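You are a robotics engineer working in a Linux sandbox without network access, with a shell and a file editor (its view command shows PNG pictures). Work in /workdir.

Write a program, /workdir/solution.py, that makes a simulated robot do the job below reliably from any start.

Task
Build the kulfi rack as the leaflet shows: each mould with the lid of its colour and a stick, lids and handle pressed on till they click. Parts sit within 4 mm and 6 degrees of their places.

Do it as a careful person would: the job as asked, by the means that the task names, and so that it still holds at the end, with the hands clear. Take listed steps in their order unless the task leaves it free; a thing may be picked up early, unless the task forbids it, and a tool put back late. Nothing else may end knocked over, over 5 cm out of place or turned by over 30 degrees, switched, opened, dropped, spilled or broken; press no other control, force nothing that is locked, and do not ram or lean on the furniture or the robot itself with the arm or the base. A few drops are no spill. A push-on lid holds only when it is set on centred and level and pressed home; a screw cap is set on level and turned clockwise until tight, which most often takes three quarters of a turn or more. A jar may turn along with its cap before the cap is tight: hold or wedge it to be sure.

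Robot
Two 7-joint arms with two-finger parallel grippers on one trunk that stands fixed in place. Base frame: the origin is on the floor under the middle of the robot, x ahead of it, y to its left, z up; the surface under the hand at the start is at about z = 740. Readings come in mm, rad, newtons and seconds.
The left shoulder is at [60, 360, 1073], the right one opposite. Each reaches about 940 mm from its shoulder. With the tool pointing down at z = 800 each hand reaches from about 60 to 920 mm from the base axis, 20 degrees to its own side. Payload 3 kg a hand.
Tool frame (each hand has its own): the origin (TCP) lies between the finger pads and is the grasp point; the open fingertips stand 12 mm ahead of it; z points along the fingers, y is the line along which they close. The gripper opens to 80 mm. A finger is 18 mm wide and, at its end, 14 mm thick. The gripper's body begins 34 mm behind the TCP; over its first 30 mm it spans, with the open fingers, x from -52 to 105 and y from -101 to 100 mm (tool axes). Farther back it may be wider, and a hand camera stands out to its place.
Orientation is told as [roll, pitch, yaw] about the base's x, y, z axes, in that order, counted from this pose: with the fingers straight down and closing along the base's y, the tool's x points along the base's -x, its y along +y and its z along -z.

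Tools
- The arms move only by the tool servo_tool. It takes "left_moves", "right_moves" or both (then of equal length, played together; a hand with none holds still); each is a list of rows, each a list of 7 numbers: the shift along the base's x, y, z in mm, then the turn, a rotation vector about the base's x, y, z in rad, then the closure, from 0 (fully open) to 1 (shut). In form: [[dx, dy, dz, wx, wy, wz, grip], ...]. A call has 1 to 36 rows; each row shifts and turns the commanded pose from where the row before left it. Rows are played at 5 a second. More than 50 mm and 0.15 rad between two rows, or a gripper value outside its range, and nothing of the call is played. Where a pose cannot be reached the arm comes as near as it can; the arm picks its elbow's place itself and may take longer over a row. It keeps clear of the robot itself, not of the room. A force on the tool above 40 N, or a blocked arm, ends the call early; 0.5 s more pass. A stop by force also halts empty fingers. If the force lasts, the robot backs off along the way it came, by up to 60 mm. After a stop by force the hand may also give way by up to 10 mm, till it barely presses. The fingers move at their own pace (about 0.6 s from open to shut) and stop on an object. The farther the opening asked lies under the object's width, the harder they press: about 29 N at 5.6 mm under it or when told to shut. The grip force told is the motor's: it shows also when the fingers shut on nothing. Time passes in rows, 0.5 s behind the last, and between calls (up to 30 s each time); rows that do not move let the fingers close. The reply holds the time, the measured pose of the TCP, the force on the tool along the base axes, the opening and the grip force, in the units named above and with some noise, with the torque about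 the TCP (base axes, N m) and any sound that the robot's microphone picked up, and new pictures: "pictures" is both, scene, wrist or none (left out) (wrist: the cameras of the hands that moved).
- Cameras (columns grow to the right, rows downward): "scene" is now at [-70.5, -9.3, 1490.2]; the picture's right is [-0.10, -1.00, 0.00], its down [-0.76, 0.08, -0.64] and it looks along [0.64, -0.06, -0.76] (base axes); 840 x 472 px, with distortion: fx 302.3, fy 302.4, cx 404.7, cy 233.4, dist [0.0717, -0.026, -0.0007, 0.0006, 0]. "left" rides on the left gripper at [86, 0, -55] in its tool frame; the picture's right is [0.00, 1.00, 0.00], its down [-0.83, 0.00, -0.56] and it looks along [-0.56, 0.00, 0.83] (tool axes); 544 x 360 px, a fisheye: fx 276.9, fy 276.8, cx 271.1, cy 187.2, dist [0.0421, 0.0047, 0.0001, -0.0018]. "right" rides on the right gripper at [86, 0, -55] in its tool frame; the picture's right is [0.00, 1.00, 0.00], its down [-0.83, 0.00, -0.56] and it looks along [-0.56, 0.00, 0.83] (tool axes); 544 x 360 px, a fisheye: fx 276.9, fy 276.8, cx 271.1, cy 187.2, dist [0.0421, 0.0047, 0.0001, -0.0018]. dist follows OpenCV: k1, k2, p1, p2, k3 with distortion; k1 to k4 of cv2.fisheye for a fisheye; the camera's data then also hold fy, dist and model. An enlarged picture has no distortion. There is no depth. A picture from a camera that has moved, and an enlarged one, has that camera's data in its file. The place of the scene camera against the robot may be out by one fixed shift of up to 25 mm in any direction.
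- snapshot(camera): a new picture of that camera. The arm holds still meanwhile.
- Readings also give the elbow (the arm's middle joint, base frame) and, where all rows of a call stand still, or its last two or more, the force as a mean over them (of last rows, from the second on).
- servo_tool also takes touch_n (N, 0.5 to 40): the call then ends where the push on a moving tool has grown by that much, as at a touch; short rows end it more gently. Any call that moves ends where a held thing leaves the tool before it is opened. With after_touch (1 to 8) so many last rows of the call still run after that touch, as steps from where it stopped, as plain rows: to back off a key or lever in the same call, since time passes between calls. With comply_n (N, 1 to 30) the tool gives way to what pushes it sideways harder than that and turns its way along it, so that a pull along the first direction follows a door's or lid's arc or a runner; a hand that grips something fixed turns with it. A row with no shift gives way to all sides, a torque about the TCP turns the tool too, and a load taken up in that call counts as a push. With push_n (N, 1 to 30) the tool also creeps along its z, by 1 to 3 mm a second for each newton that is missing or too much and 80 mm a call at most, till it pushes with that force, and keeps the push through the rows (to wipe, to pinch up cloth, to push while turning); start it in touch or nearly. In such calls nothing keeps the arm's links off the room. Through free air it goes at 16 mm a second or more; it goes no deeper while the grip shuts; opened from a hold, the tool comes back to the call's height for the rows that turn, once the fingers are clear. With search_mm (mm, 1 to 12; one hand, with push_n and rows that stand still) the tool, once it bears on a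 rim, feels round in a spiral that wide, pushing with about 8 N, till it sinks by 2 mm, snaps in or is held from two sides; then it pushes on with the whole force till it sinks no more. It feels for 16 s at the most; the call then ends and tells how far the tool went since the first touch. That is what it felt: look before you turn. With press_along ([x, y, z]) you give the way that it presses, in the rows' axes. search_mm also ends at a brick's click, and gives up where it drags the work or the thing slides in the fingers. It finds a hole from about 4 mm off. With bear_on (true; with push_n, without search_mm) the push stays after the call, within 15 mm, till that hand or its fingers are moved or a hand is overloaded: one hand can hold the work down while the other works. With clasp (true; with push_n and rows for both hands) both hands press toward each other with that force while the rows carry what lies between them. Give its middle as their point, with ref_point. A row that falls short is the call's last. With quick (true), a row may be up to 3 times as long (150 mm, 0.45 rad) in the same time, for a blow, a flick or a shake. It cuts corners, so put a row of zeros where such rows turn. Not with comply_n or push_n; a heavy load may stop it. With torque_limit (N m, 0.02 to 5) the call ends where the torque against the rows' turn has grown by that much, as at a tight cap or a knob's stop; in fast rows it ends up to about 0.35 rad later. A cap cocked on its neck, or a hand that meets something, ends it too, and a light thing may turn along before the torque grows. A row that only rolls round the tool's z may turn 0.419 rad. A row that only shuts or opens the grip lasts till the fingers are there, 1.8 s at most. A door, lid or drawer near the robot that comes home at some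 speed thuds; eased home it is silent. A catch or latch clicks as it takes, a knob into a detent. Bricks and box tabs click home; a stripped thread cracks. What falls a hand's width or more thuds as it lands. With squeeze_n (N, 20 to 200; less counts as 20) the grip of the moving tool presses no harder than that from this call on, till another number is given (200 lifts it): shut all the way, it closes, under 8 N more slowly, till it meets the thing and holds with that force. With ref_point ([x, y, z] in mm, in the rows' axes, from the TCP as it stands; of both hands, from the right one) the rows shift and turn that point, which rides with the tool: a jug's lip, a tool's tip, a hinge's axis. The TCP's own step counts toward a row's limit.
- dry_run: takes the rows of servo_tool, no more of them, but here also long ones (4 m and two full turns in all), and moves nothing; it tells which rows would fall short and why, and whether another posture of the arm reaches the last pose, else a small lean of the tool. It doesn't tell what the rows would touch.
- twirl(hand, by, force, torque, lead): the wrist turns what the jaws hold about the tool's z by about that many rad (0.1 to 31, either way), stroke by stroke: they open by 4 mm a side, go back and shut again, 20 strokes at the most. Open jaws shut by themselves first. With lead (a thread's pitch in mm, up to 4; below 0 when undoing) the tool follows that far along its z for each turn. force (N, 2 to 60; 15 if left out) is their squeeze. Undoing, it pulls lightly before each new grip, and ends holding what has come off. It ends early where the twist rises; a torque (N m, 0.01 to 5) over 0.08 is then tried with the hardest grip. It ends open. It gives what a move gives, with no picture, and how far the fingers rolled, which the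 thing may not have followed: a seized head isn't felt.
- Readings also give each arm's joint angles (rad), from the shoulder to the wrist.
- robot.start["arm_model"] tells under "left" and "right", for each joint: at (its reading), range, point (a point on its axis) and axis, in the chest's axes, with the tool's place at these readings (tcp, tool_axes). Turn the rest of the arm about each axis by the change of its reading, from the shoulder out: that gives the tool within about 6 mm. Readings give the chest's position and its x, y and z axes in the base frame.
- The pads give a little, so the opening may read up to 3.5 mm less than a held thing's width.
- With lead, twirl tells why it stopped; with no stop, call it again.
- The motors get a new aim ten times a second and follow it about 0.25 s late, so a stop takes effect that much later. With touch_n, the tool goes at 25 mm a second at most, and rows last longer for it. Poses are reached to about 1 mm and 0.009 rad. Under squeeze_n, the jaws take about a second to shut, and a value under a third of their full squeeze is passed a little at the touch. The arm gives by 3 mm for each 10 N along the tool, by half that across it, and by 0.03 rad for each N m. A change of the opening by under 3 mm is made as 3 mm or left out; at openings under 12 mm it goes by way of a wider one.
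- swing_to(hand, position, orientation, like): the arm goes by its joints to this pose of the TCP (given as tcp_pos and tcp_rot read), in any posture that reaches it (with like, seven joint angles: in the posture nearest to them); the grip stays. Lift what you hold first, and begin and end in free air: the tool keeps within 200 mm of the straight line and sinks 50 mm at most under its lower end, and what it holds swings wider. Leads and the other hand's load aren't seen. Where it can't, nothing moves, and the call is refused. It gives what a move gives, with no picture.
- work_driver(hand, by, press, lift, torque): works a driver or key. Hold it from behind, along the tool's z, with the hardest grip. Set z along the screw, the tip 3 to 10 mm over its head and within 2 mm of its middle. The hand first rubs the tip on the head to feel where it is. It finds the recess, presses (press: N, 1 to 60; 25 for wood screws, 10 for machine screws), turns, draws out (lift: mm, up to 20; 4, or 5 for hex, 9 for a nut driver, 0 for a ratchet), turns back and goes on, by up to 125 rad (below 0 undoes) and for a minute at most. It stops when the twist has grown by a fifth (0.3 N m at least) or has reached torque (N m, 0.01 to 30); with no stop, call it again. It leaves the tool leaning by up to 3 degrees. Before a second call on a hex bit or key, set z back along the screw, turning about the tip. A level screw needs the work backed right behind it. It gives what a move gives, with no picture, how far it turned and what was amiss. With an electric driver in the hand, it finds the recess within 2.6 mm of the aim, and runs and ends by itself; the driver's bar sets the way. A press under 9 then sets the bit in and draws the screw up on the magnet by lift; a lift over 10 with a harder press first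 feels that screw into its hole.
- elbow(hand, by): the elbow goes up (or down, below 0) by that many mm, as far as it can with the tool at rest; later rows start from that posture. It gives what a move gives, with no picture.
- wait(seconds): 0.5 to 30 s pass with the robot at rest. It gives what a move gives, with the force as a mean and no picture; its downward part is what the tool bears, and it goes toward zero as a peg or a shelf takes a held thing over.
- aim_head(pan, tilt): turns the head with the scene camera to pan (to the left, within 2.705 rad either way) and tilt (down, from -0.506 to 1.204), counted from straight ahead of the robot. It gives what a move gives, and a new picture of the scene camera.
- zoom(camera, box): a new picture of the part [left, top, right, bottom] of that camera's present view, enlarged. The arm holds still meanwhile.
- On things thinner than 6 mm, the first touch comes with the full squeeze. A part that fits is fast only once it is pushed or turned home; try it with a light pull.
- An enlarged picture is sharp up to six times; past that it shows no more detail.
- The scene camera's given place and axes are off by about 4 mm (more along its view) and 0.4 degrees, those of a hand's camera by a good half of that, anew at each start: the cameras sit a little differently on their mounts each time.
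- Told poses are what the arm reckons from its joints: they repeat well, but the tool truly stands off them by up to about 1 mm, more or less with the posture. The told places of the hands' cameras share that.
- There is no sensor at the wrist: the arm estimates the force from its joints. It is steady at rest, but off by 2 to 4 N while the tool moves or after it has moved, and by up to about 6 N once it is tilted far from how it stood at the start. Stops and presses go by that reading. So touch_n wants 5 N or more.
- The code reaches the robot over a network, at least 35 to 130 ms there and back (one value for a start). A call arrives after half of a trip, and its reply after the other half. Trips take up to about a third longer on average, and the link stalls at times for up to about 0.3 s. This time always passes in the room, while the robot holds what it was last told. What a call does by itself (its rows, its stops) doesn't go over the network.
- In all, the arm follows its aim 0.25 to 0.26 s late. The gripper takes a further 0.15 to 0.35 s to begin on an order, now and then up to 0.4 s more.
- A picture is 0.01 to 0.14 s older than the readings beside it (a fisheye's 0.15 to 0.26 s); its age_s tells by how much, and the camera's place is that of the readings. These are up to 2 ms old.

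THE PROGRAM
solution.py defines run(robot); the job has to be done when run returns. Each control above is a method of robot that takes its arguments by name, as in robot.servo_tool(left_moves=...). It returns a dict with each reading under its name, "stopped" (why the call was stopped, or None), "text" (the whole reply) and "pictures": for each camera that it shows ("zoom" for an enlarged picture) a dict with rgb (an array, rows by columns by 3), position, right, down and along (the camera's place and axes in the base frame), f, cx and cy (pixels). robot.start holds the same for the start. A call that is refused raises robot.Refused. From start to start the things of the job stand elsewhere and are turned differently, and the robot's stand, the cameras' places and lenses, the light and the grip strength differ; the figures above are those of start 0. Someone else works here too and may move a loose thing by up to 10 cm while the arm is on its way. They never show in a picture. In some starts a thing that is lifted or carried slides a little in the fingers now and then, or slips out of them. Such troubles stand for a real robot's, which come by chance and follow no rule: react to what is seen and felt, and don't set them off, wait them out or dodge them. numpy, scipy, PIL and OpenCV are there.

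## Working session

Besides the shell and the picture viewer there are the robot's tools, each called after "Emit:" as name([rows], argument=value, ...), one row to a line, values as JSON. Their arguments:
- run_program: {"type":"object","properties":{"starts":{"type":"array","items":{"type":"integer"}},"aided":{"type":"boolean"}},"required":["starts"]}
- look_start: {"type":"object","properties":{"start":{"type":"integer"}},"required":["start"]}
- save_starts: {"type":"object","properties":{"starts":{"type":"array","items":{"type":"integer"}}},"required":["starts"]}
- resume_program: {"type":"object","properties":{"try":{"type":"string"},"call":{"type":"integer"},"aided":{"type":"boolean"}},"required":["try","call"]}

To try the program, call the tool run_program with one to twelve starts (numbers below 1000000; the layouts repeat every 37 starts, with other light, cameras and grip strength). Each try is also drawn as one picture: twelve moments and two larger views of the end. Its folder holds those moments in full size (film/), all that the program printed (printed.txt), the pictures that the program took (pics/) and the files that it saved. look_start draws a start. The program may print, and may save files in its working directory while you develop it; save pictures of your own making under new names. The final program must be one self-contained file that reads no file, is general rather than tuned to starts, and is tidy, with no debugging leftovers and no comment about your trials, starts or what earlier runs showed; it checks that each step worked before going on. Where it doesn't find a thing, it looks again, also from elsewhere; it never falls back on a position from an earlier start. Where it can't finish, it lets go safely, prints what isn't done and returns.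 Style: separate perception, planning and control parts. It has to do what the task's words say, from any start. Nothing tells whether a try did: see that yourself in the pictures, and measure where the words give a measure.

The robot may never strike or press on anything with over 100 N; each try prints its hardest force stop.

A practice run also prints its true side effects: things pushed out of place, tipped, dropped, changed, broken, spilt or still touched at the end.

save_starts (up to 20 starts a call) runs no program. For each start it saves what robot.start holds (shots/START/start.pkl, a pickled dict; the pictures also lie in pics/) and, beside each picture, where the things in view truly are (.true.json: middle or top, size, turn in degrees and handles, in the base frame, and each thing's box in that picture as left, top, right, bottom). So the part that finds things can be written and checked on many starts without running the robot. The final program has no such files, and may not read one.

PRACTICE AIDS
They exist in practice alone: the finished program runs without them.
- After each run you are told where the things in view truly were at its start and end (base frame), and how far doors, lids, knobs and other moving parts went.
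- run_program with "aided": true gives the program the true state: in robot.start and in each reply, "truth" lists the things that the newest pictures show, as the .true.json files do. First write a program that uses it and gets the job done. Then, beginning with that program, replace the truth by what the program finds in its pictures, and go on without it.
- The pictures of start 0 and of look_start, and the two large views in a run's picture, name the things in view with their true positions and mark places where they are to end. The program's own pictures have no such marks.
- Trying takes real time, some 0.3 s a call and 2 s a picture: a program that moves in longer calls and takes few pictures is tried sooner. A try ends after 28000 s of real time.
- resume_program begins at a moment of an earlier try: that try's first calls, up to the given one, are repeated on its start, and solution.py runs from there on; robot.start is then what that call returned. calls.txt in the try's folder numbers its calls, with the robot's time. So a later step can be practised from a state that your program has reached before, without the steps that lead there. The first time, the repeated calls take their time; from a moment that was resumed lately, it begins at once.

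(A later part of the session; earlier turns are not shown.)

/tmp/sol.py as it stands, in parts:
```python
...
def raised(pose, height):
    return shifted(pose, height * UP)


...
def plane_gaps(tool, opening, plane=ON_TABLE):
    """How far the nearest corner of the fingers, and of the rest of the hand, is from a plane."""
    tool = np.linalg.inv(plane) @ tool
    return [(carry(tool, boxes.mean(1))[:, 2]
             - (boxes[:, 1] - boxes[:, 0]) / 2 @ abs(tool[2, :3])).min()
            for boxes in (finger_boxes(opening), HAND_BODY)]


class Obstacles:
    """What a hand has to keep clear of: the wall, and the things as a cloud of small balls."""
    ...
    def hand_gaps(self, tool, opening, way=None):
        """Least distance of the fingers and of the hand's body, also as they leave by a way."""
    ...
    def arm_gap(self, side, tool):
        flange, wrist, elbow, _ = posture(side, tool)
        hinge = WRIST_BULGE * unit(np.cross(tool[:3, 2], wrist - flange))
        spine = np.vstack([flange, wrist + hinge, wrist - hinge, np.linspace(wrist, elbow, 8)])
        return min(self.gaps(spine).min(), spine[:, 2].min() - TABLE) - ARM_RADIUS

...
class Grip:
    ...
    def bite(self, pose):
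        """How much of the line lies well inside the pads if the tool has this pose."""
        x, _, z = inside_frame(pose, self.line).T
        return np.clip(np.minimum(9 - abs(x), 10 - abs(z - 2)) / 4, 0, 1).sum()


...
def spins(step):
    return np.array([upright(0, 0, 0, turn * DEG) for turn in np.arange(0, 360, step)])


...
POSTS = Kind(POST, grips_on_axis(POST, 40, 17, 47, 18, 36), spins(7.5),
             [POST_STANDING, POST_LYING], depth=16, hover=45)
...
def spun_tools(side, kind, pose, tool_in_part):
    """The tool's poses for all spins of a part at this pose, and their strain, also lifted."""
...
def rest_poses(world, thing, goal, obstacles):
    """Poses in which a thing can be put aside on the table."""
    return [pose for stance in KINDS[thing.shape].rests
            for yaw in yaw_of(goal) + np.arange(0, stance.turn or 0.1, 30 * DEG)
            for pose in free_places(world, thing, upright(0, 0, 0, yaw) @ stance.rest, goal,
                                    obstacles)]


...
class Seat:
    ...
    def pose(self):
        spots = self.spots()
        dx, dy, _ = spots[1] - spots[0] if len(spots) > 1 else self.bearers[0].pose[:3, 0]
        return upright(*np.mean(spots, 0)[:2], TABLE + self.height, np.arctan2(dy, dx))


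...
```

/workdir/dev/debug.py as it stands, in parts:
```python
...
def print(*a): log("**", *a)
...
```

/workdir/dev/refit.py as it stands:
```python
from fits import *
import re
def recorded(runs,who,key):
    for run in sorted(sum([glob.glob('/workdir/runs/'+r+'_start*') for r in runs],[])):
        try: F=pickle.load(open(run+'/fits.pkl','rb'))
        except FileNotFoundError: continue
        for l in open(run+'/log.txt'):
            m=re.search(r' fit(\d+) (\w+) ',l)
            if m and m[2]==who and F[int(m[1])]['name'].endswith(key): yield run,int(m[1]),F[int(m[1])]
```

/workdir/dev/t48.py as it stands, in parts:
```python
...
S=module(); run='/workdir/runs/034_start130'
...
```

```bash
cd /workdir/dev; cat > t49.py <<'EOF'
from t48 import *
ob=S.Obstacles(w,post)
R=S.rest_poses(w,post,goal,ob)
pit=lambda g:round(np.degrees(np.arctan2(g.pose[2,0],-g.pose[2,2])))
print([pit(g) for g in S.POSTS.grips])
for r in R[4:]:
    out=[]
    for side in S.SIDES:
        for g in S.POSTS.grips:
            if abs(pit(g)) not in (35,42,49,56): continue
            c,tools=S.spun_tools(side,S.POSTS,r,g.pose)
            i=c.argmin()
            if c[i]==np.inf: continue
            tool=tools[i]; lack=0.5-S.plane_gaps(tool,g.opening)[0]; lifted=S.raised(tool,max(lack,0))
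            out.append("%s%+d s%.0f b%.1f low%.0f g%s a%.0f"%(side[0],pit(g),c[i],g.bite(np.linalg.inv(r@S.POSTS.spins[i])@lifted),S.plane_gaps(lifted,g.opening)[1],np.round(ob.hand_gaps(lifted,g.opening,S.UP)),ob.arm_gap(side,lifted)))
    print(r[:3,3],r[:3,2]*10,[o for o in out if float(o.split()[1][1:])<40 and ('49' in o.split()[0] or '56' in o.split()[0])])
EOF
python3 t49.py | cut -c1-330
```

```text
[-91, -84, -77, -70, -63, -56, -49, -42, -35, -28, -21, -14, -7, 0, 7, 14, 21, 28, 35, 42, 49, 56, 63, 70, 77, 84, 91]
[ 633. -138.  749.] [10.  0.  0.] ['r-56 s7 b12.1 low22 g[  9. -20.] a-11', 'r+56 s8 b12.1 low-8 g[  9. -20.] a-11']
[471. -66. 749.] [10.  0.  0.] ['l-56 s4 b12.1 low22 g[  8. -12.] a35', 'l-49 s5 b11.3 low14 g[ 9. -7.] a30', 'l+49 s8 b11.3 low-23 g[  9. -18.] a30', 'l+56 s5 b12.1 low-8 g[  8. -13.] a35', 'r-56 s3 b12.1 low22 g[  8. -12.] a27', 'r-49 s4 b11.3 low14 g[ 9. -7.] a25', 'r+49 s7 b11.3 low-23 g[  9. -18.] a25', 'r+56 s4 b12.1 low-8
[ 561. -246.  749.] [10.  0.  0.] ['r-56 s3 b12.1 low22 g[ 22. -27.] a-23', 'r-49 s4 b11.3 low14 g[ 22. -40.] a-44', 'r+49 s7 b11.3 low-23 g[ 22. -40.] a-44', 'r+56 s4 b12.1 low-8 g[ 22. -27.] a-23']
[759. 150. 749.] [10.  0.  0.] []
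[ 637. -155.  749.] [9. 5. 0.] ['r-56 s8 b12.1 low22 g[  7. -18.] a38', 'r+56 s11 b12.1 low-8 g[  7. -18.] a38']
[493. -65. 749.] [9. 5. 0.] ['l-56 s4 b12.1 low22 g[ -3. -23.] a16', 'l-49 s5 b11.3 low14 g[ -3. -25.] a3', 'l+49 s7 b11.3 low-23 g[ -3. -25.] a3', 'l+56 s4 b12.1 low-8 g[ -3. -23.] a16', 'r-56 s3 b12.1 low22 g[ -3. -23.] a43', 'r-49 s4 b11.3 low14 g[ -3. -25.] a37', 'r+49 s7 b11.3 low-23 g[ -3. -25.] a37', 'r+56 s5 b12.1 low-8 
[583.   7. 749.] [9. 5. 0.] ['l-56 s3 b12.1 low22 g[ -1. -23.] a27', 'l-49 s4 b11.3 low14 g[ -1. -23.] a14', 'l+49 s7 b11.3 low-23 g[ -1. -23.] a14', 'l+56 s4 b12.1 low-8 g[ -1. -23.] a27']
[ 547. -263.  749.] [9. 5. 0.] ['r-56 s3 b12.1 low22 g[  7. -20.] a35', 'r-49 s4 b11.3 low14 g[  7. -16.] a23', 'r+49 s9 b11.3 low-23 g[  7. -16.] a23', 'r+56 s6 b12.1 low-8 g[  7. -20.] a35']
[ 650. -168.  749.] [5. 9. 0.] ['l-56 s11 b12.1 low22 g[  7. -15.] a16', 'l-49 s12 b11.3 low14 g[  6. -11.] a3', 'l+49 s14 b11.3 low-23 g[  6. -17.] a3', 'l+56 s11 b12.1 low-8 g[  7. -15.] a16', 'r-56 s4 b12.1 low22 g[  7. -15.] a61', 'r-49 s9 b11.3 low14 g[  6. -11.] a48']
[ 578. -258.  749.] [5. 9. 0.] ['l-56 s11 b12.1 low22 g[ -1. -23.] a38', 'l-49 s12 b11.3 low14 g[ -1. -19.] a23', 'l+49 s14 b11.3 low-23 g[ -1. -19.] a23', 'l+56 s12 b12.1 low-8 g[ -1. -23.] a38', 'r-56 s3 b12.1 low22 g[ -1. -23.] a43', 'r-49 s4 b11.3 low14 g[ -1. -19.] a45']
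[506. -78. 749.] [5. 9. 0.] ['l-56 s4 b12.1 low22 g[ -0. -29.] a13', 'l-49 s5 b11.3 low14 g[ -3. -36.] a-3', 'l+49 s7 b11.3 low-23 g[ -3. -36.] a-3', 'l+56 s4 b12.1 low-8 g[ -0. -29.] a13', 'r-56 s3 b12.1 low22 g[ -0. -29.] a13', 'r-49 s4 b11.3 low14 g[ -3. -36.] a-3', 'r+49 s10 b11.3 low-23 g[ -3. -36.] a-3', 'r+56 s7 b12.1 low
[650.  48. 749.] [5. 9. 0.] ['l-56 s3 b12.1 low22 g[  2. -22.] a34', 'l-49 s4 b11.3 low14 g[  2. -24.] a28', 'l+49 s6 b11.3 low-23 g[  2. -24.] a28', 'l+56 s4 b12.1 low-8 g[  2. -22.] a34']
[ 523. -100.  749.] [ 0. 10.  0.] ['l-56 s5 b12.1 low22 g[  0. -29.] a24', 'l-49 s5 b11.3 low14 g[  0. -33.] a15', 'l+49 s6 b11.3 low-23 g[  0. -33.] a15', 'l+56 s4 b12.1 low-8 g[  0. -29.] a24', 'r-56 s3 b12.1 low22 g[  0. -29.] a24', 'r-49 s4 b11.3 low14 g[  0. -33.] a15']
[ 631. -208.  749.] [ 0. 10.  0.] ['l-56 s8 b12.1 low22 g[-2.  4.] a-26', 'l-49 s7 b11.3 low14 g[-2.  5.] a-46', 'l+49 s8 b11.3 low-23 g[ -2. -18.] a-46', 'l+56 s5 b12.1 low-8 g[ -2. -12.] a-26', 'r-56 s3 b12.1 low22 g[-2.  4.] a32', 'r-49 s4 b11.3 low14 g[-2.  5.] a12']
[811. 134. 749.] [ 0. 10.  0.] ['l-56 s5 b12.1 low22 g[ -9. -23.] a36', 'l-49 s7 b11.3 low14 g[ -9. -23.] a33', 'l+49 s9 b11.3 low-23 g[ -9. -23.] a33', 'l+56 s6 b12.1 low-8 g[ -9. -23.] a36']
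[919.  98. 749.] [ 0. 10.  0.] []
[522. -96. 749.] [-5.  9.  0.] ['l+49 s8 b11.3 low-23 g[  6. -25.] a41', 'l+56 s6 b12.1 low-8 g[  6. -20.] a51', 'r-56 s3 b12.1 low22 g[  6. -20.] a51', 'r-49 s4 b11.3 low14 g[  6. -25.] a55']
[828. 210. 749.] [-5.  9.  0.] ['l-56 s5 b12.1 low22 g[  5. -23.] a50', 'l-49 s5 b11.3 low14 g[  6. -21.] a48', 'l+49 s5 b11.3 low-23 g[  6. -21.] a48', 'l+56 s3 b12.1 low-8 g[  5. -23.] a50']
[864.  48. 749.] [-5.  9.  0.] ['l-49 s8 b11.3 low14 g[ -4. -23.] a-28', 'l+49 s7 b11.3 low-23 g[ -4. -23.] a-28', 'l+56 s6 b12.1 low-8 g[ -3. -23.] a-12']
[534. -83. 749.] [-9.  5.  0.] ['l-56 s6 b12.1 low22 g[  2. -19.] a67', 'l-49 s8 b11.3 low14 g[  2. -16.] a40', 'l+49 s10 b11.3 low-23 g[  2. -16.] a40', 'l+56 s7 b12.1 low-8 g[  2. -19.] a67', 'r-56 s2 b12.1 low22 g[  2. -19.] a82', 'r-49 s3 b11.3 low14 g[  2. -16.] a84', 'r+49 s8 b11.3 low-23 g[  2. -16.] a84', 'r+56 s5 b12.1 
[822. 241. 749.] [-9.  5.  0.] ['l+49 s4 b11.3 low-23 g[  6. -23.] a42', 'l+56 s2 b12.1 low-8 g[  5. -23.] a53']
[876.  79. 749.] [-9.  5.  0.] ['l-56 s5 b12.1 low22 g[ -7. -22.] a-26', 'l+49 s4 b11.3 low-23 g[ -7. -18.] a-38', 'l+56 s3 b12.1 low-8 g[ -7. -22.] a-26']
[ 701. -138.  749.] [-10.   0.   0.] ['l-56 s4 b12.1 low22 g[  7. -16.] a14', 'l-49 s5 b11.3 low14 g[  6. -21.] a14', 'l+49 s7 b11.3 low-23 g[  6. -21.] a14', 'l+56 s5 b12.1 low-8 g[  7. -16.] a14', 'r-56 s3 b12.1 low22 g[  7. -16.] a-17', 'r-49 s3 b11.3 low14 g[  6. -21.] a-24', 'r+49 s6 b11.3 low-23 g[  6. -21.] a-24', 'r+56 s
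[539. -66. 749.] [-10.   0.   0.] ['l-56 s3 b12.1 low22 g[4. 7.] a79', 'l-49 s4 b11.3 low14 g[4. 2.] a63', 'l+49 s7 b11.3 low-23 g[ 4. -9.] a63', 'l+56 s4 b12.1 low-8 g[ 4. -9.] a79', 'r-56 s2 b12.1 low22 g[4. 7.] a72', 'r-49 s2 b11.3 low14 g[4. 2.] a62', 'r+49 s5 b11.3 low-23 g[ 4. -9.] a62', 'r+56 s3 b12.1 low-8 g[ 4. -9.] a72
[ 629. -246.  749.] [-10.   0.   0.] ['l-56 s7 b12.1 low22 g[  9. -34.] a2', 'l-49 s8 b11.3 low14 g[  7. -48.] a-1', 'l+49 s11 b11.3 low-23 g[  7. -48.] a-1', 'l+56 s9 b12.1 low-8 g[  9. -34.] a2']
[827. 150. 749.] [-10.   0.   0.] ['l-56 s1 b12.1 low22 g[ -9. -23.] a-13', 'l-49 s2 b11.3 low14 g[ -9. -35.] a4', 'l+49 s4 b11.3 low-23 g[ -9. -35.] a4', 'l+56 s2 b12.1 low-8 g[ -9. -23.] a-13']
[ 696. -121.  749.] [-9. -5.  0.] ['l-56 s7 b12.1 low22 g[  7. -33.] a2', 'l-49 s8 b11.3 low14 g[  6. -33.] a-15', 'l+49 s11 b11.3 low-23 g[  6. -33.] a-15', 'l+56 s9 b12.1 low-8 g[  7. -33.] a2', 'r+56 s5 b12.1 low-8 g[  7. -33.] a-25']
[ 606. -229.  749.] [-9. -5.  0.] ['l-56 s15 b12.1 low22 g[  2. -24.] a28', 'l-49 s17 b11.3 low14 g[  0. -21.] a29', 'l+49 s21 b11.3 low-23 g[  0. -21.] a29', 'l+56 s17 b12.1 low-8 g[  2. -24.] a28', 'r+49 s8 b11.3 low-23 g[  0. -21.] a34', 'r+56 s8 b12.1 low-8 g[  2. -24.] a29']
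[660.  59. 749.] [-9. -5.  0.] ['l-56 s2 b12.1 low22 g[  0. -23.] a24', 'l-49 s3 b11.3 low14 g[ -0. -23.] a14', 'l+49 s7 b11.3 low-23 g[ -0. -23.] a14', 'l+56 s4 b12.1 low-8 g[  0. -23.] a24', 'r-56 s4 b12.1 low22 g[  0. -23.] a15', 'r-49 s8 b11.3 low14 g[ -0. -23.] a11', 'r+49 s10 b11.3 low-23 g[ -0. -23.] a11', 'r+56 s4 b12.1 
[552. -31. 749.] [-9. -5.  0.] ['l-56 s3 b12.1 low22 g[-2.  7.] a88', 'l-49 s4 b11.3 low14 g[-2.  5.] a84', 'l+49 s9 b11.3 low-23 g[ -2. -11.] a84', 'l+56 s6 b12.1 low-8 g[-2. -9.] a88']
[ 666. -127.  749.] [-5. -9.  0.] ['r-56 s5 b12.1 low22 g[  8. -23.] a-13', 'r-49 s5 b11.3 low14 g[  8. -24.] a-22', 'r+49 s5 b11.3 low-23 g[  8. -24.] a-22', 'r+56 s3 b12.1 low-8 g[  8. -23.] a-13']
[540. -37. 749.] [-5. -9.  0.] ['l-56 s4 b12.1 low22 g[10. -9.] a36', 'l-49 s5 b11.3 low14 g[10. -9.] a22', 'r+49 s5 b11.3 low-23 g[ 10. -10.] a22', 'r+56 s4 b12.1 low-8 g[10. -9.] a36']
[648.  71. 749.] [-5. -9.  0.] ['l-56 s3 b12.1 low22 g[  2. -24.] a33', 'l-49 s4 b11.3 low14 g[  2. -24.] a32', 'l+56 s7 b12.1 low-8 g[  2. -24.] a33', 'r+49 s5 b11.3 low-23 g[  2. -24.] a28', 'r+56 s3 b12.1 low-8 g[  2. -24.] a14']
[756. -55. 749.] [-5. -9.  0.] ['r-49 s6 b11.3 low14 g[ -1. -22.] a-27', 'r+49 s5 b11.3 low-23 g[ -1. -22.] a-27', 'r+56 s2 b12.1 low-8 g[ -1. -21.] a-16']
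[ 631. -140.  749.] [ -0. -10.   0.] ['r-56 s3 b12.1 low22 g[ -2. -19.] a23', 'r-49 s4 b11.3 low14 g[ -1. -21.] a23', 'r+49 s6 b11.3 low-23 g[ -1. -21.] a23', 'r+56 s3 b12.1 low-8 g[ -2. -19.] a23']
[523. -32. 749.] [ -0. -10.   0.] ['l-56 s4 b12.1 low22 g[  1. -11.] a4', 'l-49 s6 b11.3 low14 g[  1. -29.] a-14', 'r-56 s3 b12.1 low22 g[  1. -11.] a4', 'r-49 s4 b11.3 low14 g[  1. -29.] a-14', 'r+49 s6 b11.3 low-23 g[  1. -29.] a-14', 'r+56 s3 b12.1 low-8 g[  1. -12.] a4']
[811. 184. 749.] [ -0. -10.   0.] []
[919. 148. 749.] [ -0. -10.   0.] []
[488. -37. 749.] [ 5. -9.  0.] ['l-56 s5 b12.1 low22 g[  2. -16.] a-1', 'l-49 s9 b11.3 low14 g[  2. -36.] a-13', 'l+49 s14 b11.3 low-23 g[  2. -36.] a-13', 'l+56 s7 b12.1 low-8 g[  2. -18.] a-1', 'r-56 s3 b12.1 low22 g[  2. -16.] a-18', 'r-49 s4 b11.3 low14 g[  2. -36.] a-27', 'r+49 s6 b11.3 low-23 g[  2. -36.] a-27', 'r+56 s4 b
[794. 269. 749.] [ 5. -9.  0.] []
[830. 107. 749.] [ 5. -9.  0.] []
[475. -49. 749.] [ 9. -5.  0.] ['l-56 s5 b12.1 low22 g[ 3. -1.] a25', 'l-49 s10 b11.3 low14 g[  3. -11.] a21', 'l+49 s12 b11.3 low-23 g[  3. -17.] a21', 'l+56 s6 b12.1 low-8 g[  3. -12.] a25', 'r-56 s3 b12.1 low22 g[ 3. -1.] a9', 'r-49 s4 b11.3 low14 g[  3. -11.] a5', 'r+49 s6 b11.3 low-23 g[  3. -17.] a5', 'r+56 s4 b12.1 low-8 
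[ 619. -139.  749.] [ 9. -5.  0.] ['r-56 s3 b12.1 low22 g[ 18. -27.] a-28', 'r-49 s4 b11.3 low14 g[ 14. -46.] a-52', 'r+49 s7 b11.3 low-23 g[ 14. -46.] a-52', 'r+56 s4 b12.1 low-8 g[ 18. -27.] a-28']
[817. 113. 749.] [ 9. -5.  0.] []
[763. 275. 749.] [ 9. -5.  0.] []
```

```bash
cd /workdir; cat src/e_control.py
```

```text
# ======================================================================================
# Control
# ======================================================================================

ROWS_PER_CALL = 36
FULL_OPENING = 80.0
EASY_JOINTS = [0.0, -0.2, 0.0, 2.3, 0.0, 1.0, 0.0]


class Setback(Exception):
    """Something did not go as planned; the step can be tried again."""


class Slip(Setback):
    """The held part has left the fingers."""


def call(robot, control, **arguments):
    try:
        return getattr(robot, control)(**arguments)
    except robot.Refused as why:
        raise Setback(f"{control} was refused: {why}") from why


def row_between(start, goal, closure):
    turn = Rotation.from_matrix(goal[:3, :3] @ start[:3, :3].T).as_rotvec()
    return [float(value) for value in (*(goal[:3, 3] - start[:3, 3]), *turn, closure)]


def zoom_box(view, points, margin, square):
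    """The part of the view's picture that lies round these points."""
    size = np.array(view.rgb.shape[1::-1])
    pixels = np.clip(view.project(points), 0, size)
    pad = margin * view.scale(points)[:, None]
    low, high = (pixels - pad).min(0), (pixels + pad).max(0)
    half = np.clip((high - low).max() if square else high - low, 90, size) / 2
    centre = np.clip((low + high) / 2, half, size - half)
    return [int(round(value)) for value in (*(centre - half), *(centre + half))]


class Head:
    """The scene camera. The shift mends its told place."""

    def __init__(self, robot):
        self.robot, self.shift = robot, np.zeros(3)
        self.picture = robot.start["pictures"]["scene"]

    def view(self, picture):
        view = View(picture)
        view.pose = shifted(view.told, self.shift)
        return view

    def turn(self, by):
        pan, tilt = self.robot.start["head pan, tilt"]
        self.picture = call(self.robot, "aim_head", pan=pan + by, tilt=tilt)["pictures"]["scene"]
        return self.view(self.picture)

    def look(self, points):
        box = zoom_box(self.view(self.picture), points, 0, square=False)
        return self.view(call(self.robot, "zoom", camera="scene", box=box)["pictures"]["zoom"])


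class Arm:
    """One arm with its gripper and its camera.

    The aim is the commanded pose. The hold is the pose of the held part in the tool's frame; the
    first hold is what it was as the part was taken. Among the parts, the hand has a way out: a
    direction, and a pose up to which to follow it.
    """

    def __init__(self, robot, side):
        self.robot, self.side = robot, side
        self.part = self.grip = self.hold = self.first_hold = self.way_out = None
        self.read(robot.start)
        self.aim, self.opening, self.snapped = self.pose, FULL_OPENING, False
        self.picture = robot.start["pictures"][side]
        self.mount = np.linalg.inv(self.pose) @ View(self.picture).told
        self.correction = np.eye(4)

    @property
    def load(self):
        return self.part and replace(self.part, pose=self.hold)

    @property
    def carried(self):
        return self.part and replace(self.part, pose=self.pose @ self.hold)

    @property
    def twisted(self):
        return abs(self.joints[2]) > 75 * DEG or abs(self.joints[4]) > 120 * DEG

    def forearm(self):
        """Points along the middle of the forearm and its bulge, as the joints stand now."""
        model, hinges = self.robot.start["arm_model"][self.side], []
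        link = make_pose(self.robot.start["chest position"])
        for point, axis, turn in zip(np.array(model["point"]), np.array(model["axis"]),
                                     np.subtract(self.joints, model["at"])):
            hinges.append((carry(link, point), link[:3, :3] @ axis))
            link = link @ make_pose(point, turn * axis) @ make_pose(-point)
        (elbow, _), _, (wrist, across) = hinges[3:6]
        return np.vstack([wrist - WRIST_BULGE * across, np.linspace(wrist, elbow, 8)])

    def read(self, reply):
        turn = Rotation.from_euler("xyz", reply[self.side + "_tcp_rot"]).as_rotvec()
        self.pose = make_pose(reply[self.side + "_tcp_pos"], turn) @ FINGERS_DOWN
        self.gap = reply[self.side + "_finger_gap"]
        self.joints = reply[self.side + "_joint angles"]

    def rows(self, poses):
        closure = 1 - self.opening / FULL_OPENING
        rows = [row_between(a, b, closure) for a, b in zip([self.aim, *poses], poses)]
        return {self.side + "_moves": rows}

    def legs(self, corners, length, turn, gently=False):
        return [pose for start, goal in zip([self.aim, *corners], corners)
                for pose in in_steps(self.side, start, goal, length, turn, gently)]

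    def play(self, poses, **options):
        """Commands these poses one after the other; tells why it stopped early, if it did."""
        for first in range(0, len(poses), ROWS_PER_CALL):
            chunk = poses[first:first + ROWS_PER_CALL]
            reply = call(self.robot, "servo_tool", **self.rows(chunk), **options)
            self.read(reply)
            stopped = reply["stopped"]
            self.aim = self.pose if stopped or "push_n" in options else chunk[-1]
            self.snapped |= any(line.startswith("heard") and "snap" in line
                                for line in reply["text"].splitlines())
            self.check_grip(stopped or "")
            if stopped:
                return stopped
        return None

    def check_grip(self, stopped):
        if self.part and (self.gap < 0.8 * self.grip.width - 1 or "left the tool" in stopped):
            self.part.lost_at = self.carried.middle
            name, self.part, self.opening = self.part.name, None, self.grip.opening
            raise Slip(f"the {name} slipped out of the fingers")

    def move(self, *corners, step):
        """Moves through free air; gives how far the arm then is from its aim."""
        stopped = self.play(self.legs(corners, step, step / 320, gently=True) + [corners[-1]])
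        if stopped:
            raise Setback(f"the {self.side} arm was stopped: {stopped}")
        miss = np.linalg.norm(self.pose[:3, 3] - self.aim[:3, 3])
        self.aim, = between(self.side, self.aim, self.pose, [1.0 if miss > 1.5 else 0.3])
        return miss

    def go_to(self, goal, within=1.0):
        """Moves straight to a pose and corrects what is left, sideways above all."""
        for _ in range(3):
            self.move(goal, step=20)
            miss = self.pose[:3, 3] - goal[:3, 3]
            if np.linalg.norm(miss * (1, 1, 0.4)) < within:
                return
        if np.linalg.norm(miss) > 3:
            raise Setback(f"the {self.side} arm falls short of its goal")

    def ahead_of(self, pose, way=UP):
        """How far the tool stands from a pose, counted along a way."""
        return (self.pose[:3, 3] - pose[:3, 3]) @ way

    def close_in(self, goal, touch, step, way=UP):
        """Goes against a way till it is level with the goal or bears with that force."""
        length = (self.aim[:3, 3] - goal[:3, 3]) @ way
        depths = np.linspace(0, length, int(max(length, 0) / step) + 2)[1:]
        return self.play([shifted(self.aim, -depth * way) for depth in depths], touch_n=touch)

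    def feel_for_table(self, goal):
        """Goes down to a little under the goal or till it touches, and rises just clear."""
        self.close_in(raised(goal, -4), touch=6, step=1)
        self.move(raised(self.pose, 0.7), step=5)

    def feel_for_hole(self, push):
        """Feels round in a spiral till the held part sinks."""
        self.play([self.aim] * 3, push_n=push, search_mm=4, press_along=[0, 0, -1])

    def withdraw(self):
        """Leaves by the way out."""
        if self.way_out:
            way, end = self.way_out
            self.move(shifted(self.aim, max(-self.ahead_of(end, way), 0) * way), step=13)
            self.way_out = None

    def set_fingers(self, opening):
        self.opening = opening
        self.play([self.aim] * 3)

    def grasp(self, thing, grip, spin):
        """Shuts the fingers on a thing, which draws it to the middle between them."""
        self.set_fingers(0)
        if abs(self.gap - grip.width) > min(4, grip.width / 2):
            gap = self.gap
            self.set_fingers(grip.opening)
            raise Setback(f"the fingers closed to {gap:.0f} mm, not on the {thing.name}")
        self.part, self.grip, self.hold = thing, grip, np.linalg.inv(self.pose) @ thing.pose
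        self.hold[1, 3] -= min(carry(self.hold @ spin, grip.line), key=np.linalg.norm)[1]
        self.first_hold, thing.carrier = self.hold, None

    def let_go(self, pose):
        """Opens the fingers; the part is expected to come to rest at this pose."""
        self.part.pose, self.part = pose, None
        self.set_fingers(self.grip.opening)

    def swing(self, position):
        """Swings to a place, fingers down, and into an easy posture."""
        self.read(call(self.robot, "swing_to", hand=self.side, position=position,
                       orientation=[0, 0, 0], like=EASY_JOINTS))
        self.aim = self.pose

    def reaches(self, corners):
        """Whether the arm can follow a way, as far as a dry run tells."""
        length = 80
        while len(poses := self.legs(corners, length, length / 250)) > ROWS_PER_CALL:
            length *= 1.2
        return "short" not in call(self.robot, "dry_run", **self.rows(poses))["text"]

    def view(self, picture):
        return View(picture, self.correction, [Fingers(self.pose, self.gap)])

    def outlook(self):
        """The camera as it stands now, with no new picture."""
        view = self.view(self.picture)
        view.pose = self.pose @ self.mount @ self.correction
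        return view

    def look(self, points=None, margin=8):
        """An enlarged picture of these points, or the whole picture."""
        if points is None:
            return self.view(call(self.robot, "snapshot", camera=self.side)["pictures"][self.side])
        box = zoom_box(self.outlook(), points, margin, square=True)
        return self.view(call(self.robot, "zoom", camera=self.side, box=box)["pictures"]["zoom"])


def parking(side):
    return make_pose((360, 460 * SIDES[side], 1400)) @ FINGERS_DOWN


class Crew:
    """Both arms. One works at a time, while the other waits out of its way."""

    def __init__(self, robot, world):
        self.world = world
        self.arms = {side: Arm(robot, side) for side in SIDES}
        self.arm = self.arms["left"]

    @property
    def other(self):
        return next(arm for arm in self.arms.values() if arm is not self.arm)

    def obstacles(self, thing=None):
        return Obstacles(self.world, thing, self.arm.part)

    def route(self, start, goal, load=None, thing=None):
        """The corners of a clear way for the working arm, with a thing as its load or without."""
        return plan_route(self.arm.side, start, goal, self.obstacles(thing),
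                          max(self.arm.opening, self.arm.gap), load or self.arm.load)

    def travel(self, goal):
        """Takes the working hand to a pose; with no load, it arrives in an easy posture."""
        arm = self.arm
        arm.withdraw()
        miss = arm.move(*self.route(arm.aim, goal), step=28 if arm.part else 42)
        if arm.twisted and not arm.part:
            self.untwist()
            miss = arm.move(*self.route(arm.aim, goal), step=42)
        if miss > 8:
            raise Setback(f"the {arm.side} arm falls short of its goal")

    def can_travel(self, goal, *beyond):
        return self.arm.reaches([*self.route(self.arm.aim, goal), *beyond])

    def check_room(self, goal):
        """Makes sure that the forearm, as the arm has set it, stays clear up to a near pose."""
        points = self.arm.forearm() + goal[:3, 3] - self.arm.pose[:3, 3]
        if self.obstacles().gaps(points).min() < ARM_RADIUS:
            raise Setback(f"the {self.arm.side} forearm has no room")

    def rise(self):
        """Lifts the working hand above all things."""
        self.arm.withdraw()
        self.arm.move(raised(self.arm.aim, max(1130 - self.arm.aim[2, 3], 0)), step=42)

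    def untwist(self):
        """Swings the working arm into an easy posture, in the free air before the robot."""
        arm, place = self.arm, [450, 220 * SIDES[self.arm.side], 1140]
        self.rise()
        arm.move(shifted(arm.aim, place - arm.aim[:3, 3]), step=42)
        with contextlib.suppress(Setback):
            arm.swing(place)

    def park(self):
        """Takes the working arm out of the way."""
        arm, goal = self.arm, parking(self.arm.side)
        if np.linalg.norm(arm.pose[:3, 3] - goal[:3, 3]) > 20:
            arm.withdraw()
            if arm.twisted or not self.can_travel(goal):
                self.untwist()
            self.travel(goal)

    def clear_view(self):
        """Parks both arms, high over things that are not known yet."""
        for arm in self.arms.values():
            self.arm = arm
            self.rise()
            self.park()

    def take(self, side):
        """Makes the arm of this side the working one."""
        if side != self.arm.side:
            self.park()
            self.arm = self.arms[side]
        if self.arm.twisted and not self.arm.part:
            self.untwist()
        return self.arm
```

```bash
cd /workdir; cat src/f_watch.py; cat dev/x_post.py dev/x_drop.py; cat dev/debug.py
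```

```text
# ======================================================================================
# Keeping track of the things
# ======================================================================================

SURE = 0.52         # the least quality of a fit that ends a first search
FOUND = 0.35        # the least quality that counts as seeing a thing where it should be
LIKELY = 0.2        # the least quality that is worth a closer look
SWEEPS = 4          # how often, in all, the whole table may be gone over with a hand's camera


class Observer:
    """Keeps the world up to date by taking the cameras to the things."""

    def __init__(self, robot, crew):
        self.robot, self.crew, self.world = robot, crew, crew.world
        self.head = Head(robot)
        self.searches, self.sweeps = Counter(), 0

    def blockers(self, thing):
        """What may hide some of this thing."""
        arm = self.crew.arm
        standing = self.world.blockers(thing, arm.part, *self.world.riders(thing))
        return standing + [arm.carried] * (arm.part not in (None, thing))

    # ------------------------------------------------------------ the first overview

    def survey(self):
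        self.crew.clear_view()
        if not any(self.sketch(self.head.turn(by)) for by in (0, 0.35, -0.35)):
            raise Setback("the deck, the base or the leaflet is not to be seen")
        self.world.mark_out()
        deck, = self.world.all_of(DECK)
        for side in nearest_first(deck.middle)[::-1]:
            self.calibrate(side, deck)
        self.review([thing for thing in self.world.things if thing.is_loose and thing is not deck])

    def sketch(self, whole):
        """Fills the world from the scene camera; tells whether it shows the main things."""
        world, deck = self.world, Thing("deck", DECK, ON_TABLE)
        world.things.clear()
        fits = find(whole, deck, STANCES[DECK][0], (550, 50), 600, height=25)
        if not fits:
            return False
        deck.pose = facing_away(fits[0].pose)
        views = self.table_views(deck.pose)
        fit = measure(views[1:2], deck, ray_freedom(deck, views[1]))
        error = TABLE + DECK_STAND[2] - fit.pose[2, 3]
        self.head.shift += error * UP
        whole, *views = [self.head.view(view.picture) for view in (whole, *views)]
        tray = upright(*fit.pose[:2, 3], TABLE, yaw_of(fit.pose))
        world.add("tray", TRAY, tray)
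        world.add("deck", DECK, tray @ make_pose(DECK_STAND))
        world.add("handle", HANDLE, tray @ make_pose(HANDLE_STAND))

        base = world.add("base", BASE, tray @ make_pose((0, 160, 0)))
        self.discover(base, views[1:2], 200)
        base.pose = facing_away(base.pose)
        leaflet = world.add("leaflet", LEAFLET, base.pose @ make_pose((-50, 130, 0)))
        self.discover(leaflet, [whole], 220)
        world.add("prop", LEAFLET_PROP, leaflet.pose)
        world.wall = find_wall(views[2], leaflet.pose)

        holder = world.add("holder", HOLDER, base.pose)
        for name, shape, stands in (("post", POST, POST_STANDS), ("stick", STICK, STICK_STANDS)):
            for stand in stands:
                world.add(name, shape, holder.pose @ make_pose(stand), carrier=holder)
        self.discover(holder, views, 560)
        for (name, shape), colour in itertools.product((("mould", MOULD), ("lid", LID)),
                                                       MOULD_PLACES):
            self.discover(world.add(f"{colour} {name}", shape, base.pose, colour), views, 600)
        return fit.quality > FOUND and not base.lost and not leaflet.lost

    def table_views(self, tray):
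        """Enlarged pictures of the table left of, behind and right of the tray."""
        return [self.head.look(carry(tray, spread(along, (-130, 480), (-10, 120))))
                for along in ((-520, -40), (-260, 260), (40, 520))]

    def discover(self, thing, views, radius):
        """Looks for a thing, standing as it does at the start, within a radius of its pose."""
        whole, others = self.world.assembly(thing), self.blockers(thing)
        fits = best_of(fit for view in views for fit in find(
            view, whole, STANCES[thing.shape][0], thing.pose[:3, 3], radius, others))
        if fits and fits[0].quality > LIKELY:
            self.world.move(thing, fits[0].pose)
        else:
            thing.lost_at = thing.middle

    def calibrate(self, side, deck):
        """Looks at the deck from several sides, to learn how a hand's camera sits.

        This also tells how far off the scene camera has seen everything.
        """
        arm, eyes, sightings = self.crew.take(side), [], []
        while len(sightings) < 4 and self.look_out(deck.middle, eyes, side):
            view = arm.look(deck.points, 20)
            eyes.append(view.eye)
            guess = replace(deck, pose=sightings[-1][1]) if sightings else deck
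            reach = 8 if sightings else 28
            freedom = Freedom(guess.pose, (reach, reach, 6 * bool(sightings), 0, 0, 0.02),
                              (40, 40, 8, 0.01, 0.02, 0.1))
            fit = measure([view], guess, freedom, self.blockers(deck))
            if fit.quality > 0.5:
                sightings.append((view, fit.pose))
        if len(sightings) > 1:
            arm.correction, pose = calibrate(sightings, deck.pose[2, 3])
            shift = pose[:3, 3] - deck.pose[:3, 3]
            self.head.shift += shift
            self.world.shift(shift)
            deck.pose = pose

    # ------------------------------------------------------------ looking closely

    def look_out(self, point, eyes=(), side=None):
        """Takes a hand to where its camera sees a point, from another side than these eyes."""
        arm = self.crew.arm
        if side or arm.part:
            sides = {side or arm.side: 0}
        else:
            sides = {other: 5 * (other != arm.side) for other in SIDES}
        blockers = [thing for thing in self.world.blockers(arm.part)
                    if np.linalg.norm(thing.middle - point) > 15]
        lookouts = plan_lookouts(point, sides, self.crew.obstacles(), blockers, eyes, FULL_OPENING,
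                                 arm.load)
        for lookout in itertools.islice(lookouts, 12):
            arm = self.crew.take(lookout.side)
            if self.crew.can_travel(lookout.tool):
                arm.withdraw()
                arm.opening = arm.opening if arm.part else FULL_OPENING
                self.crew.travel(lookout.tool)
                return True
        return False

    def in_sight(self, thing):
        view = self.crew.arm.outlook()
        return (np.linalg.norm(thing.middle - view.eye) < 380
                and view.shows(view.project(thing.points), 12).all()
                and hidden_share(view, thing, self.blockers(thing)) < 0.15)

    def sight(self, thing, reach, view=None, focus=None):
        """Measures a thing that should be within reach of its pose, or notes that it is missing."""
        whole = self.world.assembly(thing)
        view = view or self.crew.arm.look(whole.points, reach + 2)
        fit = measure([view], whole, standing_freedom(whole, reach, focus), self.blockers(thing))
        if fit.quality < FOUND:
            thing.miss()
            raise Setback(f"the {thing.name} is not where it was")
        self.world.move(thing, fit.pose)

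    def review(self, things):
        """Measures these things one by one, always the nearest next."""
        things = [thing for thing in things if not thing.lost]
        while things:
            tool = self.crew.arm.pose[:3, 3]
            things.sort(key=lambda it: (not self.in_sight(it), np.linalg.norm(it.middle - tool)))
            thing = things.pop(0)
            if self.in_sight(thing) or self.look_out(thing.middle):
                with contextlib.suppress(Setback):
                    self.sight(thing, 13)

    def measure_ahead(self, bearer, spot):
        """Measures a bearer that will hardly show past the part that it is to bear."""
        if self.look_out(spot, side=self.crew.arm.side):
            self.sight(bearer, 6)

    def measure_hold(self, views):
        """Measures how the held part sits between the fingers."""
        arm, others = self.crew.arm, self.blockers(self.crew.arm.part)
        fit, wider = [measure(views, replace(arm.part, pose=arm.pose @ hold),
                              held_freedom(arm.pose, slide), others, tries=5)
                      for hold, slide in ((arm.hold, 1), (arm.first_hold, 3))]
        if wider.support > 1.45 * fit.support:
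            fit = wider
        if fit.quality < FOUND:
            raise Setback(f"the {arm.part.name} does not show between the fingers")
        arm.hold = np.linalg.inv(arm.pose) @ fit.pose

    def look_at_hold(self):
        """Measures the hold by as much of the held part as the camera shows."""
        arm = self.crew.arm
        points, view = arm.carried.points, arm.outlook()
        near = np.linalg.norm(points - arm.pose[:3, 3], axis=1) < 50
        self.measure_hold([arm.look(points[near | view.shows(view.project(points), 20)])])

    def line_up(self, bearers, spots):
        """Measures the held part and the things that are to bear it in the same pictures."""
        arm, views = self.crew.arm, []
        for bearer, spot in zip(bearers, spots):
            held, below = arm.carried.points, bearer.points
            views.append(arm.look(np.vstack([
                held[np.linalg.norm((held - spot)[:, :2], axis=1) < 60],
                below[np.linalg.norm(below - spot, axis=1) < 45]])))
        self.measure_hold(views)
        for bearer, spot, view in zip(bearers, spots, views):
            if view.shows(view.project(spot)):
                self.sight(bearer, 8, view, spot)

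    def check_rack(self):
        """Makes sure that the rack has not been moved, by the part of it that shows best."""
        view, parts = self.crew.arm.outlook(), self.world.riders(*self.world.all_of(BASE))
        hidden = [hidden_share(view, part, self.blockers(part)) for part in parts]
        if min(hidden) < 0.3:
            self.sight(parts[np.argmin(hidden)], 8)

    def sees_in_place(self, thing):
        """Whether the hand's camera shows a thing at its pose."""
        view = self.crew.arm.look(thing.points)
        fit = measure([view], thing, seated_freedom(thing), self.blockers(thing))
        return fit.quality > FOUND and thing.is_at(fit.pose)

    # ------------------------------------------------------------ searching

    def find_missing(self):
        """Searches for the missing things, and then checks what they may have knocked against."""
        while missing := [thing for thing in self.world.things
                          if thing.lost_at is not None and self.searches[thing] < 2]:
            thing = min(missing, key=lambda it: it.carrier is not None)
            self.searches[thing] += 1
            places, last_try = [thing.middle, thing.lost_at], self.searches[thing] == 2
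            if self.locate(thing, FOUND if last_try or thing.shape is HOLDER else SURE):
                del self.searches[thing]
                if np.linalg.norm(thing.middle - places[0]) > 10:
                    self.review(self.world.loose_near([*places, thing.middle], thing,
                                                      self.crew.arm.part))
            elif last_try:
                for rider in self.world.riders(thing):
                    rider.carrier = None

    def locate(self, thing, enough):
        """Searches for a thing till two views from different sides agree on it well enough."""
        call(self.robot, "wait", seconds=2)
        whole = self.world.assembly(thing)
        for view, centre, radius in self.search_views(thing.lost_at):
            others = self.blockers(thing)
            for fit in guess(view, whole, STANCES[thing.shape], centre, radius, others)[:2]:
                if fit.quality > LIKELY:
                    fit = self.inspect(thing, fit)
                if fit.quality > enough and not is_taken(replace(thing, pose=fit.pose), others):
                    if not thing.is_at(fit.pose):
                        thing.carrier = None
                    self.world.move(thing, fit.pose)
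                    return True
        return False

    def search_views(self, place):
        """Yields views with the circle to search in each: at the place first, then everywhere."""
        eyes, place = [], np.r_[place[:2], TABLE + 20]
        while len(eyes) < 3 and self.look_out(place, eyes):
            view = self.crew.arm.look()
            eyes.append(view.eye)
            yield view, place, 150 + 40 * len(eyes)
        if not self.crew.arm.part:
            self.crew.park()
            for view in self.table_views(self.world.all_of(TRAY)[0].pose):
                yield view, place, 700
        if self.sweeps < SWEEPS:
            self.sweeps += 1
            for centre in filter(self.look_out, self.world.grid(place, 170)):
                yield self.crew.arm.look(), centre, 190

    def inspect(self, thing, fit):
        """Checks a guess by close views from two sides; a thin stick, from three."""
        whole = replace(self.world.assembly(thing), pose=fit.pose)
        views, others = [], self.blockers(thing)
        while (len(views) < 2 + (thing.shape is STICK)
               and self.look_out(whole.middle, [view.eye for view in views])):
            views.append(self.crew.arm.look(whole.points, 25))
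            if len(views) == 1:
                fit = measure(views, whole, standing_freedom(whole, 16), others)
                whole = replace(whole, pose=fit.pose)
                if vetted(fit, views, whole, others).quality < LIKELY:
                    return Fit(fit.pose)
        return confirm(views, whole, others) if views else Fit(fit.pose)


def run(robot):
    np.set_printoptions(precision=0, suppress=True, linewidth=200)
    arms = {s: Arm(robot, s) for s in SIDES}
    def show(tag, arm, reply=None):
        reply = reply or robot.wait(seconds=0.5); s = arm.side; arm.read(reply)
        extra = [l[:160] for l in reply["text"].split("\n") if not l.startswith(("left_", "right_", "time_s", "chest", "head pan", "pictures", "left joints", "right joints"))]
        print("%4.0f" % reply["time_s"], tag, s[0], np.degrees(reply[s + "_joint angles"]), "miss %.1f" % np.linalg.norm((arm.pose - arm.aim)[:3, 3]), "elbow off", np.array(reply[s + "_elbow"]) - posture(s, arm.pose)[2], *extra)
    for a in arms.values(): a.move(raised(a.aim, 1150 - a.aim[2, 3]), parking(a.side)); show("park", a)
    a = arms["right"]
    for i, (x, y, z, yaw) in enumerate([(560, 0, 950, 48), (600, 0, 950, 168), (510, 30, 950, -11), (500, -300, 950, -60), (340, -200, 880, 60)]):
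        a.move(upright(x, y, z, yaw * DEG) @ FINGERS_DOWN); show("go%d" % i, a)
        if i in (1, 3, 4): show("elbow", a, robot.elbow(hand="right", by=400))
    a.move(raised(a.aim, 100), parking("right")); show("park", a)
    like = np.radians([-38, -25, 0, 135, 0, 70, -38])
    p = parking("right")
    try: show("swing", a, robot.swing_to(hand="right", position=list(p[:3, 3]), orientation=[0, 0, 0], like=list(like)))
    except robot.Refused as e: print("refused", e)
    for side in SIDES:
        a = arms[side]
        for d in (-45, 0):
            for sgn in (1, -1):
                z = np.array([np.cos(d * DEG), np.sin(d * DEG), -0.1]); z /= np.linalg.norm(z); x = sgn * unit(np.cross(UP, z))
                T = make_pose((650, -80, 950)); T[:3, :3] = np.c_[x, np.cross(z, x), z]
                mid = upright(600, 0, 950, heading(side, T)) @ FINGERS_DOWN
                poses = between(side, a.aim, mid, np.linspace(0, 1, 6)[1:]) + between(side, mid, T, np.linspace(0, 1, 11)[1:])
                t = robot.dry_run(**{side + "_moves": a.rows(poses)})["text"]
                print(side, d, sgn, "roll %.0f" % (posture(side, T)[3] / DEG), t[:330].replace("\n", " | "))


# ---- practice only: drops on purpose, to test the recovery
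RNG = np.random.default_rng(int(time.time() * 1000) % 2 ** 31)
CHANCE = {"post": .3, "deck": .25, "mould": .3, "lid": .3, "stick": .3, "handle": .7}
DROP = {"left": None, "count": Counter()}
def _armed(self, out, thing, grip, spin):
    DROP["left"] = None
    if RNG.uniform() < CHANCE[thing.name.split()[-1]] and DROP["count"][thing] < 1 and not STATE.get("raking"):
        DROP["left"] = RNG.uniform()
wrap_method(Arm, "grasp", after=_armed)
_play = Arm.play
def play(self, poses, **options):
    if self.part and DROP["left"] is not None and not options and len(poses) > 3:
        first = self.way_out is not None
        if first and DROP["left"] > .25: return _play(self, poses, **options)
        k = int(len(poses) * (.5 + 2 * DROP["left"] if first else (DROP["left"] - .25) / .75))
        DROP["left"] = None; DROP["count"][self.part] += 1; thing = self.part
        poses = poses[:k + 3]
        if len(poses) > 30: _play(self, poses[:-30]); poses = poses[-30:]
        rows = self.rows(poses)
        for r in rows[self.side + "_moves"][-4:]: r[6] = 1 - (self.grip.width + 5) / 80
        self.read(self.robot.servo_tool(**rows)); self.aim = self.pose
        self.robot.wait(seconds=1)
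        self.read(self.robot.servo_tool(**self.rows([self.aim] * 3)))
        log("** DROPPED", thing.name, self.carried.middle, "gap", self.gap)
        self.check_grip("")
        return _play(self, [poses[-1]])
    return _play(self, poses, **options)
Arm.play = play
def _where(self, out, t, e):
    key = t.name.split()[-1]; B = np.linalg.inv(self.world.all_of(BASE)[0].pose)
    T = [u for u in STATE["truth"] if u["name"].endswith(key) and t.colour in u["name"]]
    u = min(T, key=lambda u: np.linalg.norm(u["centre"] - t.middle)) if T else None
    L = B @ t.pose
    log("** LANDED", t.name, out, carry(B, t.middle), "lean %.0f" % (lean_of(t.pose) / DEG), "dir %.0f" % (np.degrees(np.arctan2(L[1, 2], L[0, 2])) % 180), *(("TRUE", carry(B, u["centre"]), u["tilt"]) if u else ()))
    WORLDS.append([(o.name, o.pose) for o in self.world.things] + [self.world.things.index(t)])
    pickle.dump(WORLDS, open("worlds.pkl", "wb"))
WORLDS = []
wrap_method(Observer, "locate", after=_where)
def build(self):
    STATE.update(world=self.world, builder=self)
    self.observer.survey()
    self.steps = leaflet_steps(self.world)
    while seats := self.due_seats():
        live = [seat for seat in seats if seat.patience > 0 and seat.ready]
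        if not live:
            log("** SKIP", [s.name for s in seats])
            self.steps = [[s for s in step if s not in seats] for step in self.steps]
            continue
        self.attempt(live)
Builder.build = build
_choose = Builder.choose_rake
def choose_rake(self, seats):
    try: return _choose(self, seats)
    except Setback:
        for s in seats: s.patience = 0
        raise
Builder.choose_rake = choose_rake
_run2 = run
def run(robot):
    builtins_print, builtins.print = builtins.print, (lambda *a, **k: builtins_print(*a, **k) if "file" in k else None)
    _run2(robot)
    builtins.print = builtins_print
wrap_method(Builder, "rake_out", before=lambda s, t, p: STATE.update(raking=True))
wrap_method(Builder, "attempt", before=lambda s, seats: STATE.update(raking=False))


# ---- practice logging (never part of the final program)
import builtins, json, os, pickle, time, traceback
np.set_printoptions(precision=1, suppress=True, linewidth=200)
LOG = open("log.txt", "w"); STATE = {"t": 0, "n": 0, "truth": [], "pic": 0}
def log(*a): builtins.print("%5.0f" % STATE["t"], *a, file=LOG, flush=True)
def print(*a): log("**", *a)
JOINTS = []
class Spy:
    def __init__(s, r): s.r = r; s.start = r.start; s.Refused = r.Refused
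    def __getattr__(s, name):
        def call(**k):
            out = getattr(s.r, name)(**k); STATE["n"] += 1; STATE["t"] = out.get("time_s") or STATE["t"]
            if out.get("pictures"):
                T = out.get("truth") or []; STATE["truth"] = T["things"] if isinstance(T, dict) else T
                for p in out["pictures"].values(): p["_truth"] = STATE["truth"]; p["_call"] = STATE["n"]
            extra = [l for l in out["text"].split("\n") if not l.startswith(("left_", "right_", "time_s", "chest", "head pan", "pictures", "truth", "left joints", "right joints"))]
            extra = [l.replace("the force on the tool changed by as much as was asked", "TOUCH").split("; the commanded pose")[0] for l in extra if not l.startswith("stops so far")]
            if name == "servo_tool":
                h = "left" if "left_moves" in k else "right"; JOINTS.append((STATE["n"], h, out[h + "_tcp_pos"], out[h + "_tcp_rot"], out[h + "_joint angles"], out[h + "_elbow"], out[h + "_wrist_torque"], out[h + "_finger_force"]))
                log("   #%d" % STATE["n"], h[0], len(k[h + "_moves"]), {a: b for a, b in k.items() if "moves" not in a} or "", np.array(out[h + "_tcp_pos"]), np.degrees(out[h + "_tcp_rot"]), "F", np.array(out[h + "_wrist_force"]), "gap", out[h + "_finger_gap"], *extra)
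            elif name not in ("zoom", "snapshot") and "every row is in reach" not in out["text"]: log("   #%d" % STATE["n"], name, *extra)
            return out
        return call
FITS = []
_measure = measure
def measure(views, thing, freedom, others=(), tries=3):
    fit = _measure(views, thing, freedom, others, tries)
    new = replace(thing, pose=fit.pose); key = thing.name.split()[-1]
    T = [t for t in views[0].picture.get("_truth", []) if t["name"].endswith(key) and thing.colour in t["name"]]
    mid = carry(fit.pose, (0, 0, {"post": 34, "deck": 2.5, "mould": 42.5, "lid": 9.5, "stick": 62.5, "base": 13}.get(key, 0)))
    t = min(T, key=lambda t: np.linalg.norm(t["centre"] - mid)) if T else None
    who = traceback.extract_stack()[-2].name
    log(" fit%d" % len(FITS), who, thing.name, "q%.2f" % fit.quality, "d", new.middle - thing.middle, "lean %.1f" % (lean_of(fit.pose) / DEG), "dyaw %.1f" % (wrap(yaw_of(fit.pose) - yaw_of(thing.pose)) / DEG), *(("ERR", mid - t["centre"], "tilt", t["tilt"]) if t else ()))
    FITS.append(dict(name=thing.name, colour=thing.colour, calls=[v.picture["_call"] for v in views], cams=[v.pose for v in views], positions=[np.array(v.picture["position"]) for v in views], fs=[v.picture["f"] for v in views], cxs=[(v.picture["cx"], v.picture["cy"]) for v in views], before=thing.pose, pose=fit.pose, q=fit.quality, freedom=(freedom.frame, freedom.ranges, freedom.sigmas), truth=t,
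                     others=[(o.name, o.pose) for o in others], fingers=[[(f.pose, f.gap) for f in v.fingers] for v in views],
                     riders=[(o.name, np.linalg.inv(o.carrier.pose) @ o.pose) for o in STATE["world"].things if o.carrier and o.carrier.name == thing.name and o.lost_at is None]))
    return fit
def wrap_method(cls, name, before=None, after=None):
    old = getattr(cls, name)
    def new(self, *a, **k):
        if before: before(self, *a, **k)
        out = old(self, *a, **k)
        if after: after(self, out, *a, **k)
        return out
    setattr(cls, name, new)
def tag(p): return "%s%+d%s:%.0f%s" % (p.side[0], round(np.degrees(np.arctan2(p.grip.pose[2, 0], -p.grip.pose[2, 2]))), "/" if p.pick.way[2] < 1 else "", p.cost, " ASIDE %s" % p.goal[:3, 3] if p.aside else "")
wrap_method(Builder, "build", before=lambda s: STATE.update(world=s.world, builder=s))
wrap_method(Builder, "transfer", before=lambda s, seat, p: log("STEP", seat.name, tag(p), p.thing.middle))
wrap_method(Builder, "rake_out", before=lambda s, t, p: log("** STEP RAKE", t.name, t.middle, tag(p)))
wrap_method(Handler, "hand_over", before=lambda s: log("** STEP HANDOVER"))
_series = Raking.series
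def series(self):
    for out in _series(self):
        log("SERIES", *["[c%.0f at %s way %s len %d lean %.0f -> %s]" % (k.cost, k.contact, k.way * 10, k.length, lean_of(k.rake) / DEG, k.after.middle) for k in out]); yield out
Raking.series = series
wrap_method(Observer, "locate", before=lambda s, t, e: log("** locate", t.name, t.lost_at), after=lambda s, out, t, e: log("** located", t.name, out, t.middle, "lean %.0f" % (lean_of(t.pose) / DEG)))
wrap_method(Observer, "calibrate", after=lambda s, out, side, deck: log("CAL", side, s.crew.arms[side].correction[:3, 3], Rotation.from_matrix(s.crew.arms[side].correction[:3, :3]).as_rotvec() / DEG, "head", s.head.shift))
wrap_method(Crew, "untwist", before=lambda s: log("** untwist", s.arm.side, np.degrees(s.arm.joints)))
_run = run
def run(robot):
    t0 = time.time()
    try: _run(Spy(robot))
    except Exception: log("** CRASH", traceback.format_exc()); builtins.print(traceback.format_exc()[-700:])
    pickle.dump(FITS, open("fits.pkl", "wb")); pickle.dump(JOINTS, open("joints.pkl", "wb")); log("real %.0f s" % (time.time() - t0)); LOG.close()
    builtins.print(*[l[:110] for l in open("log.txt").read().splitlines() if "**" in l][-6:], sep="\n")
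```

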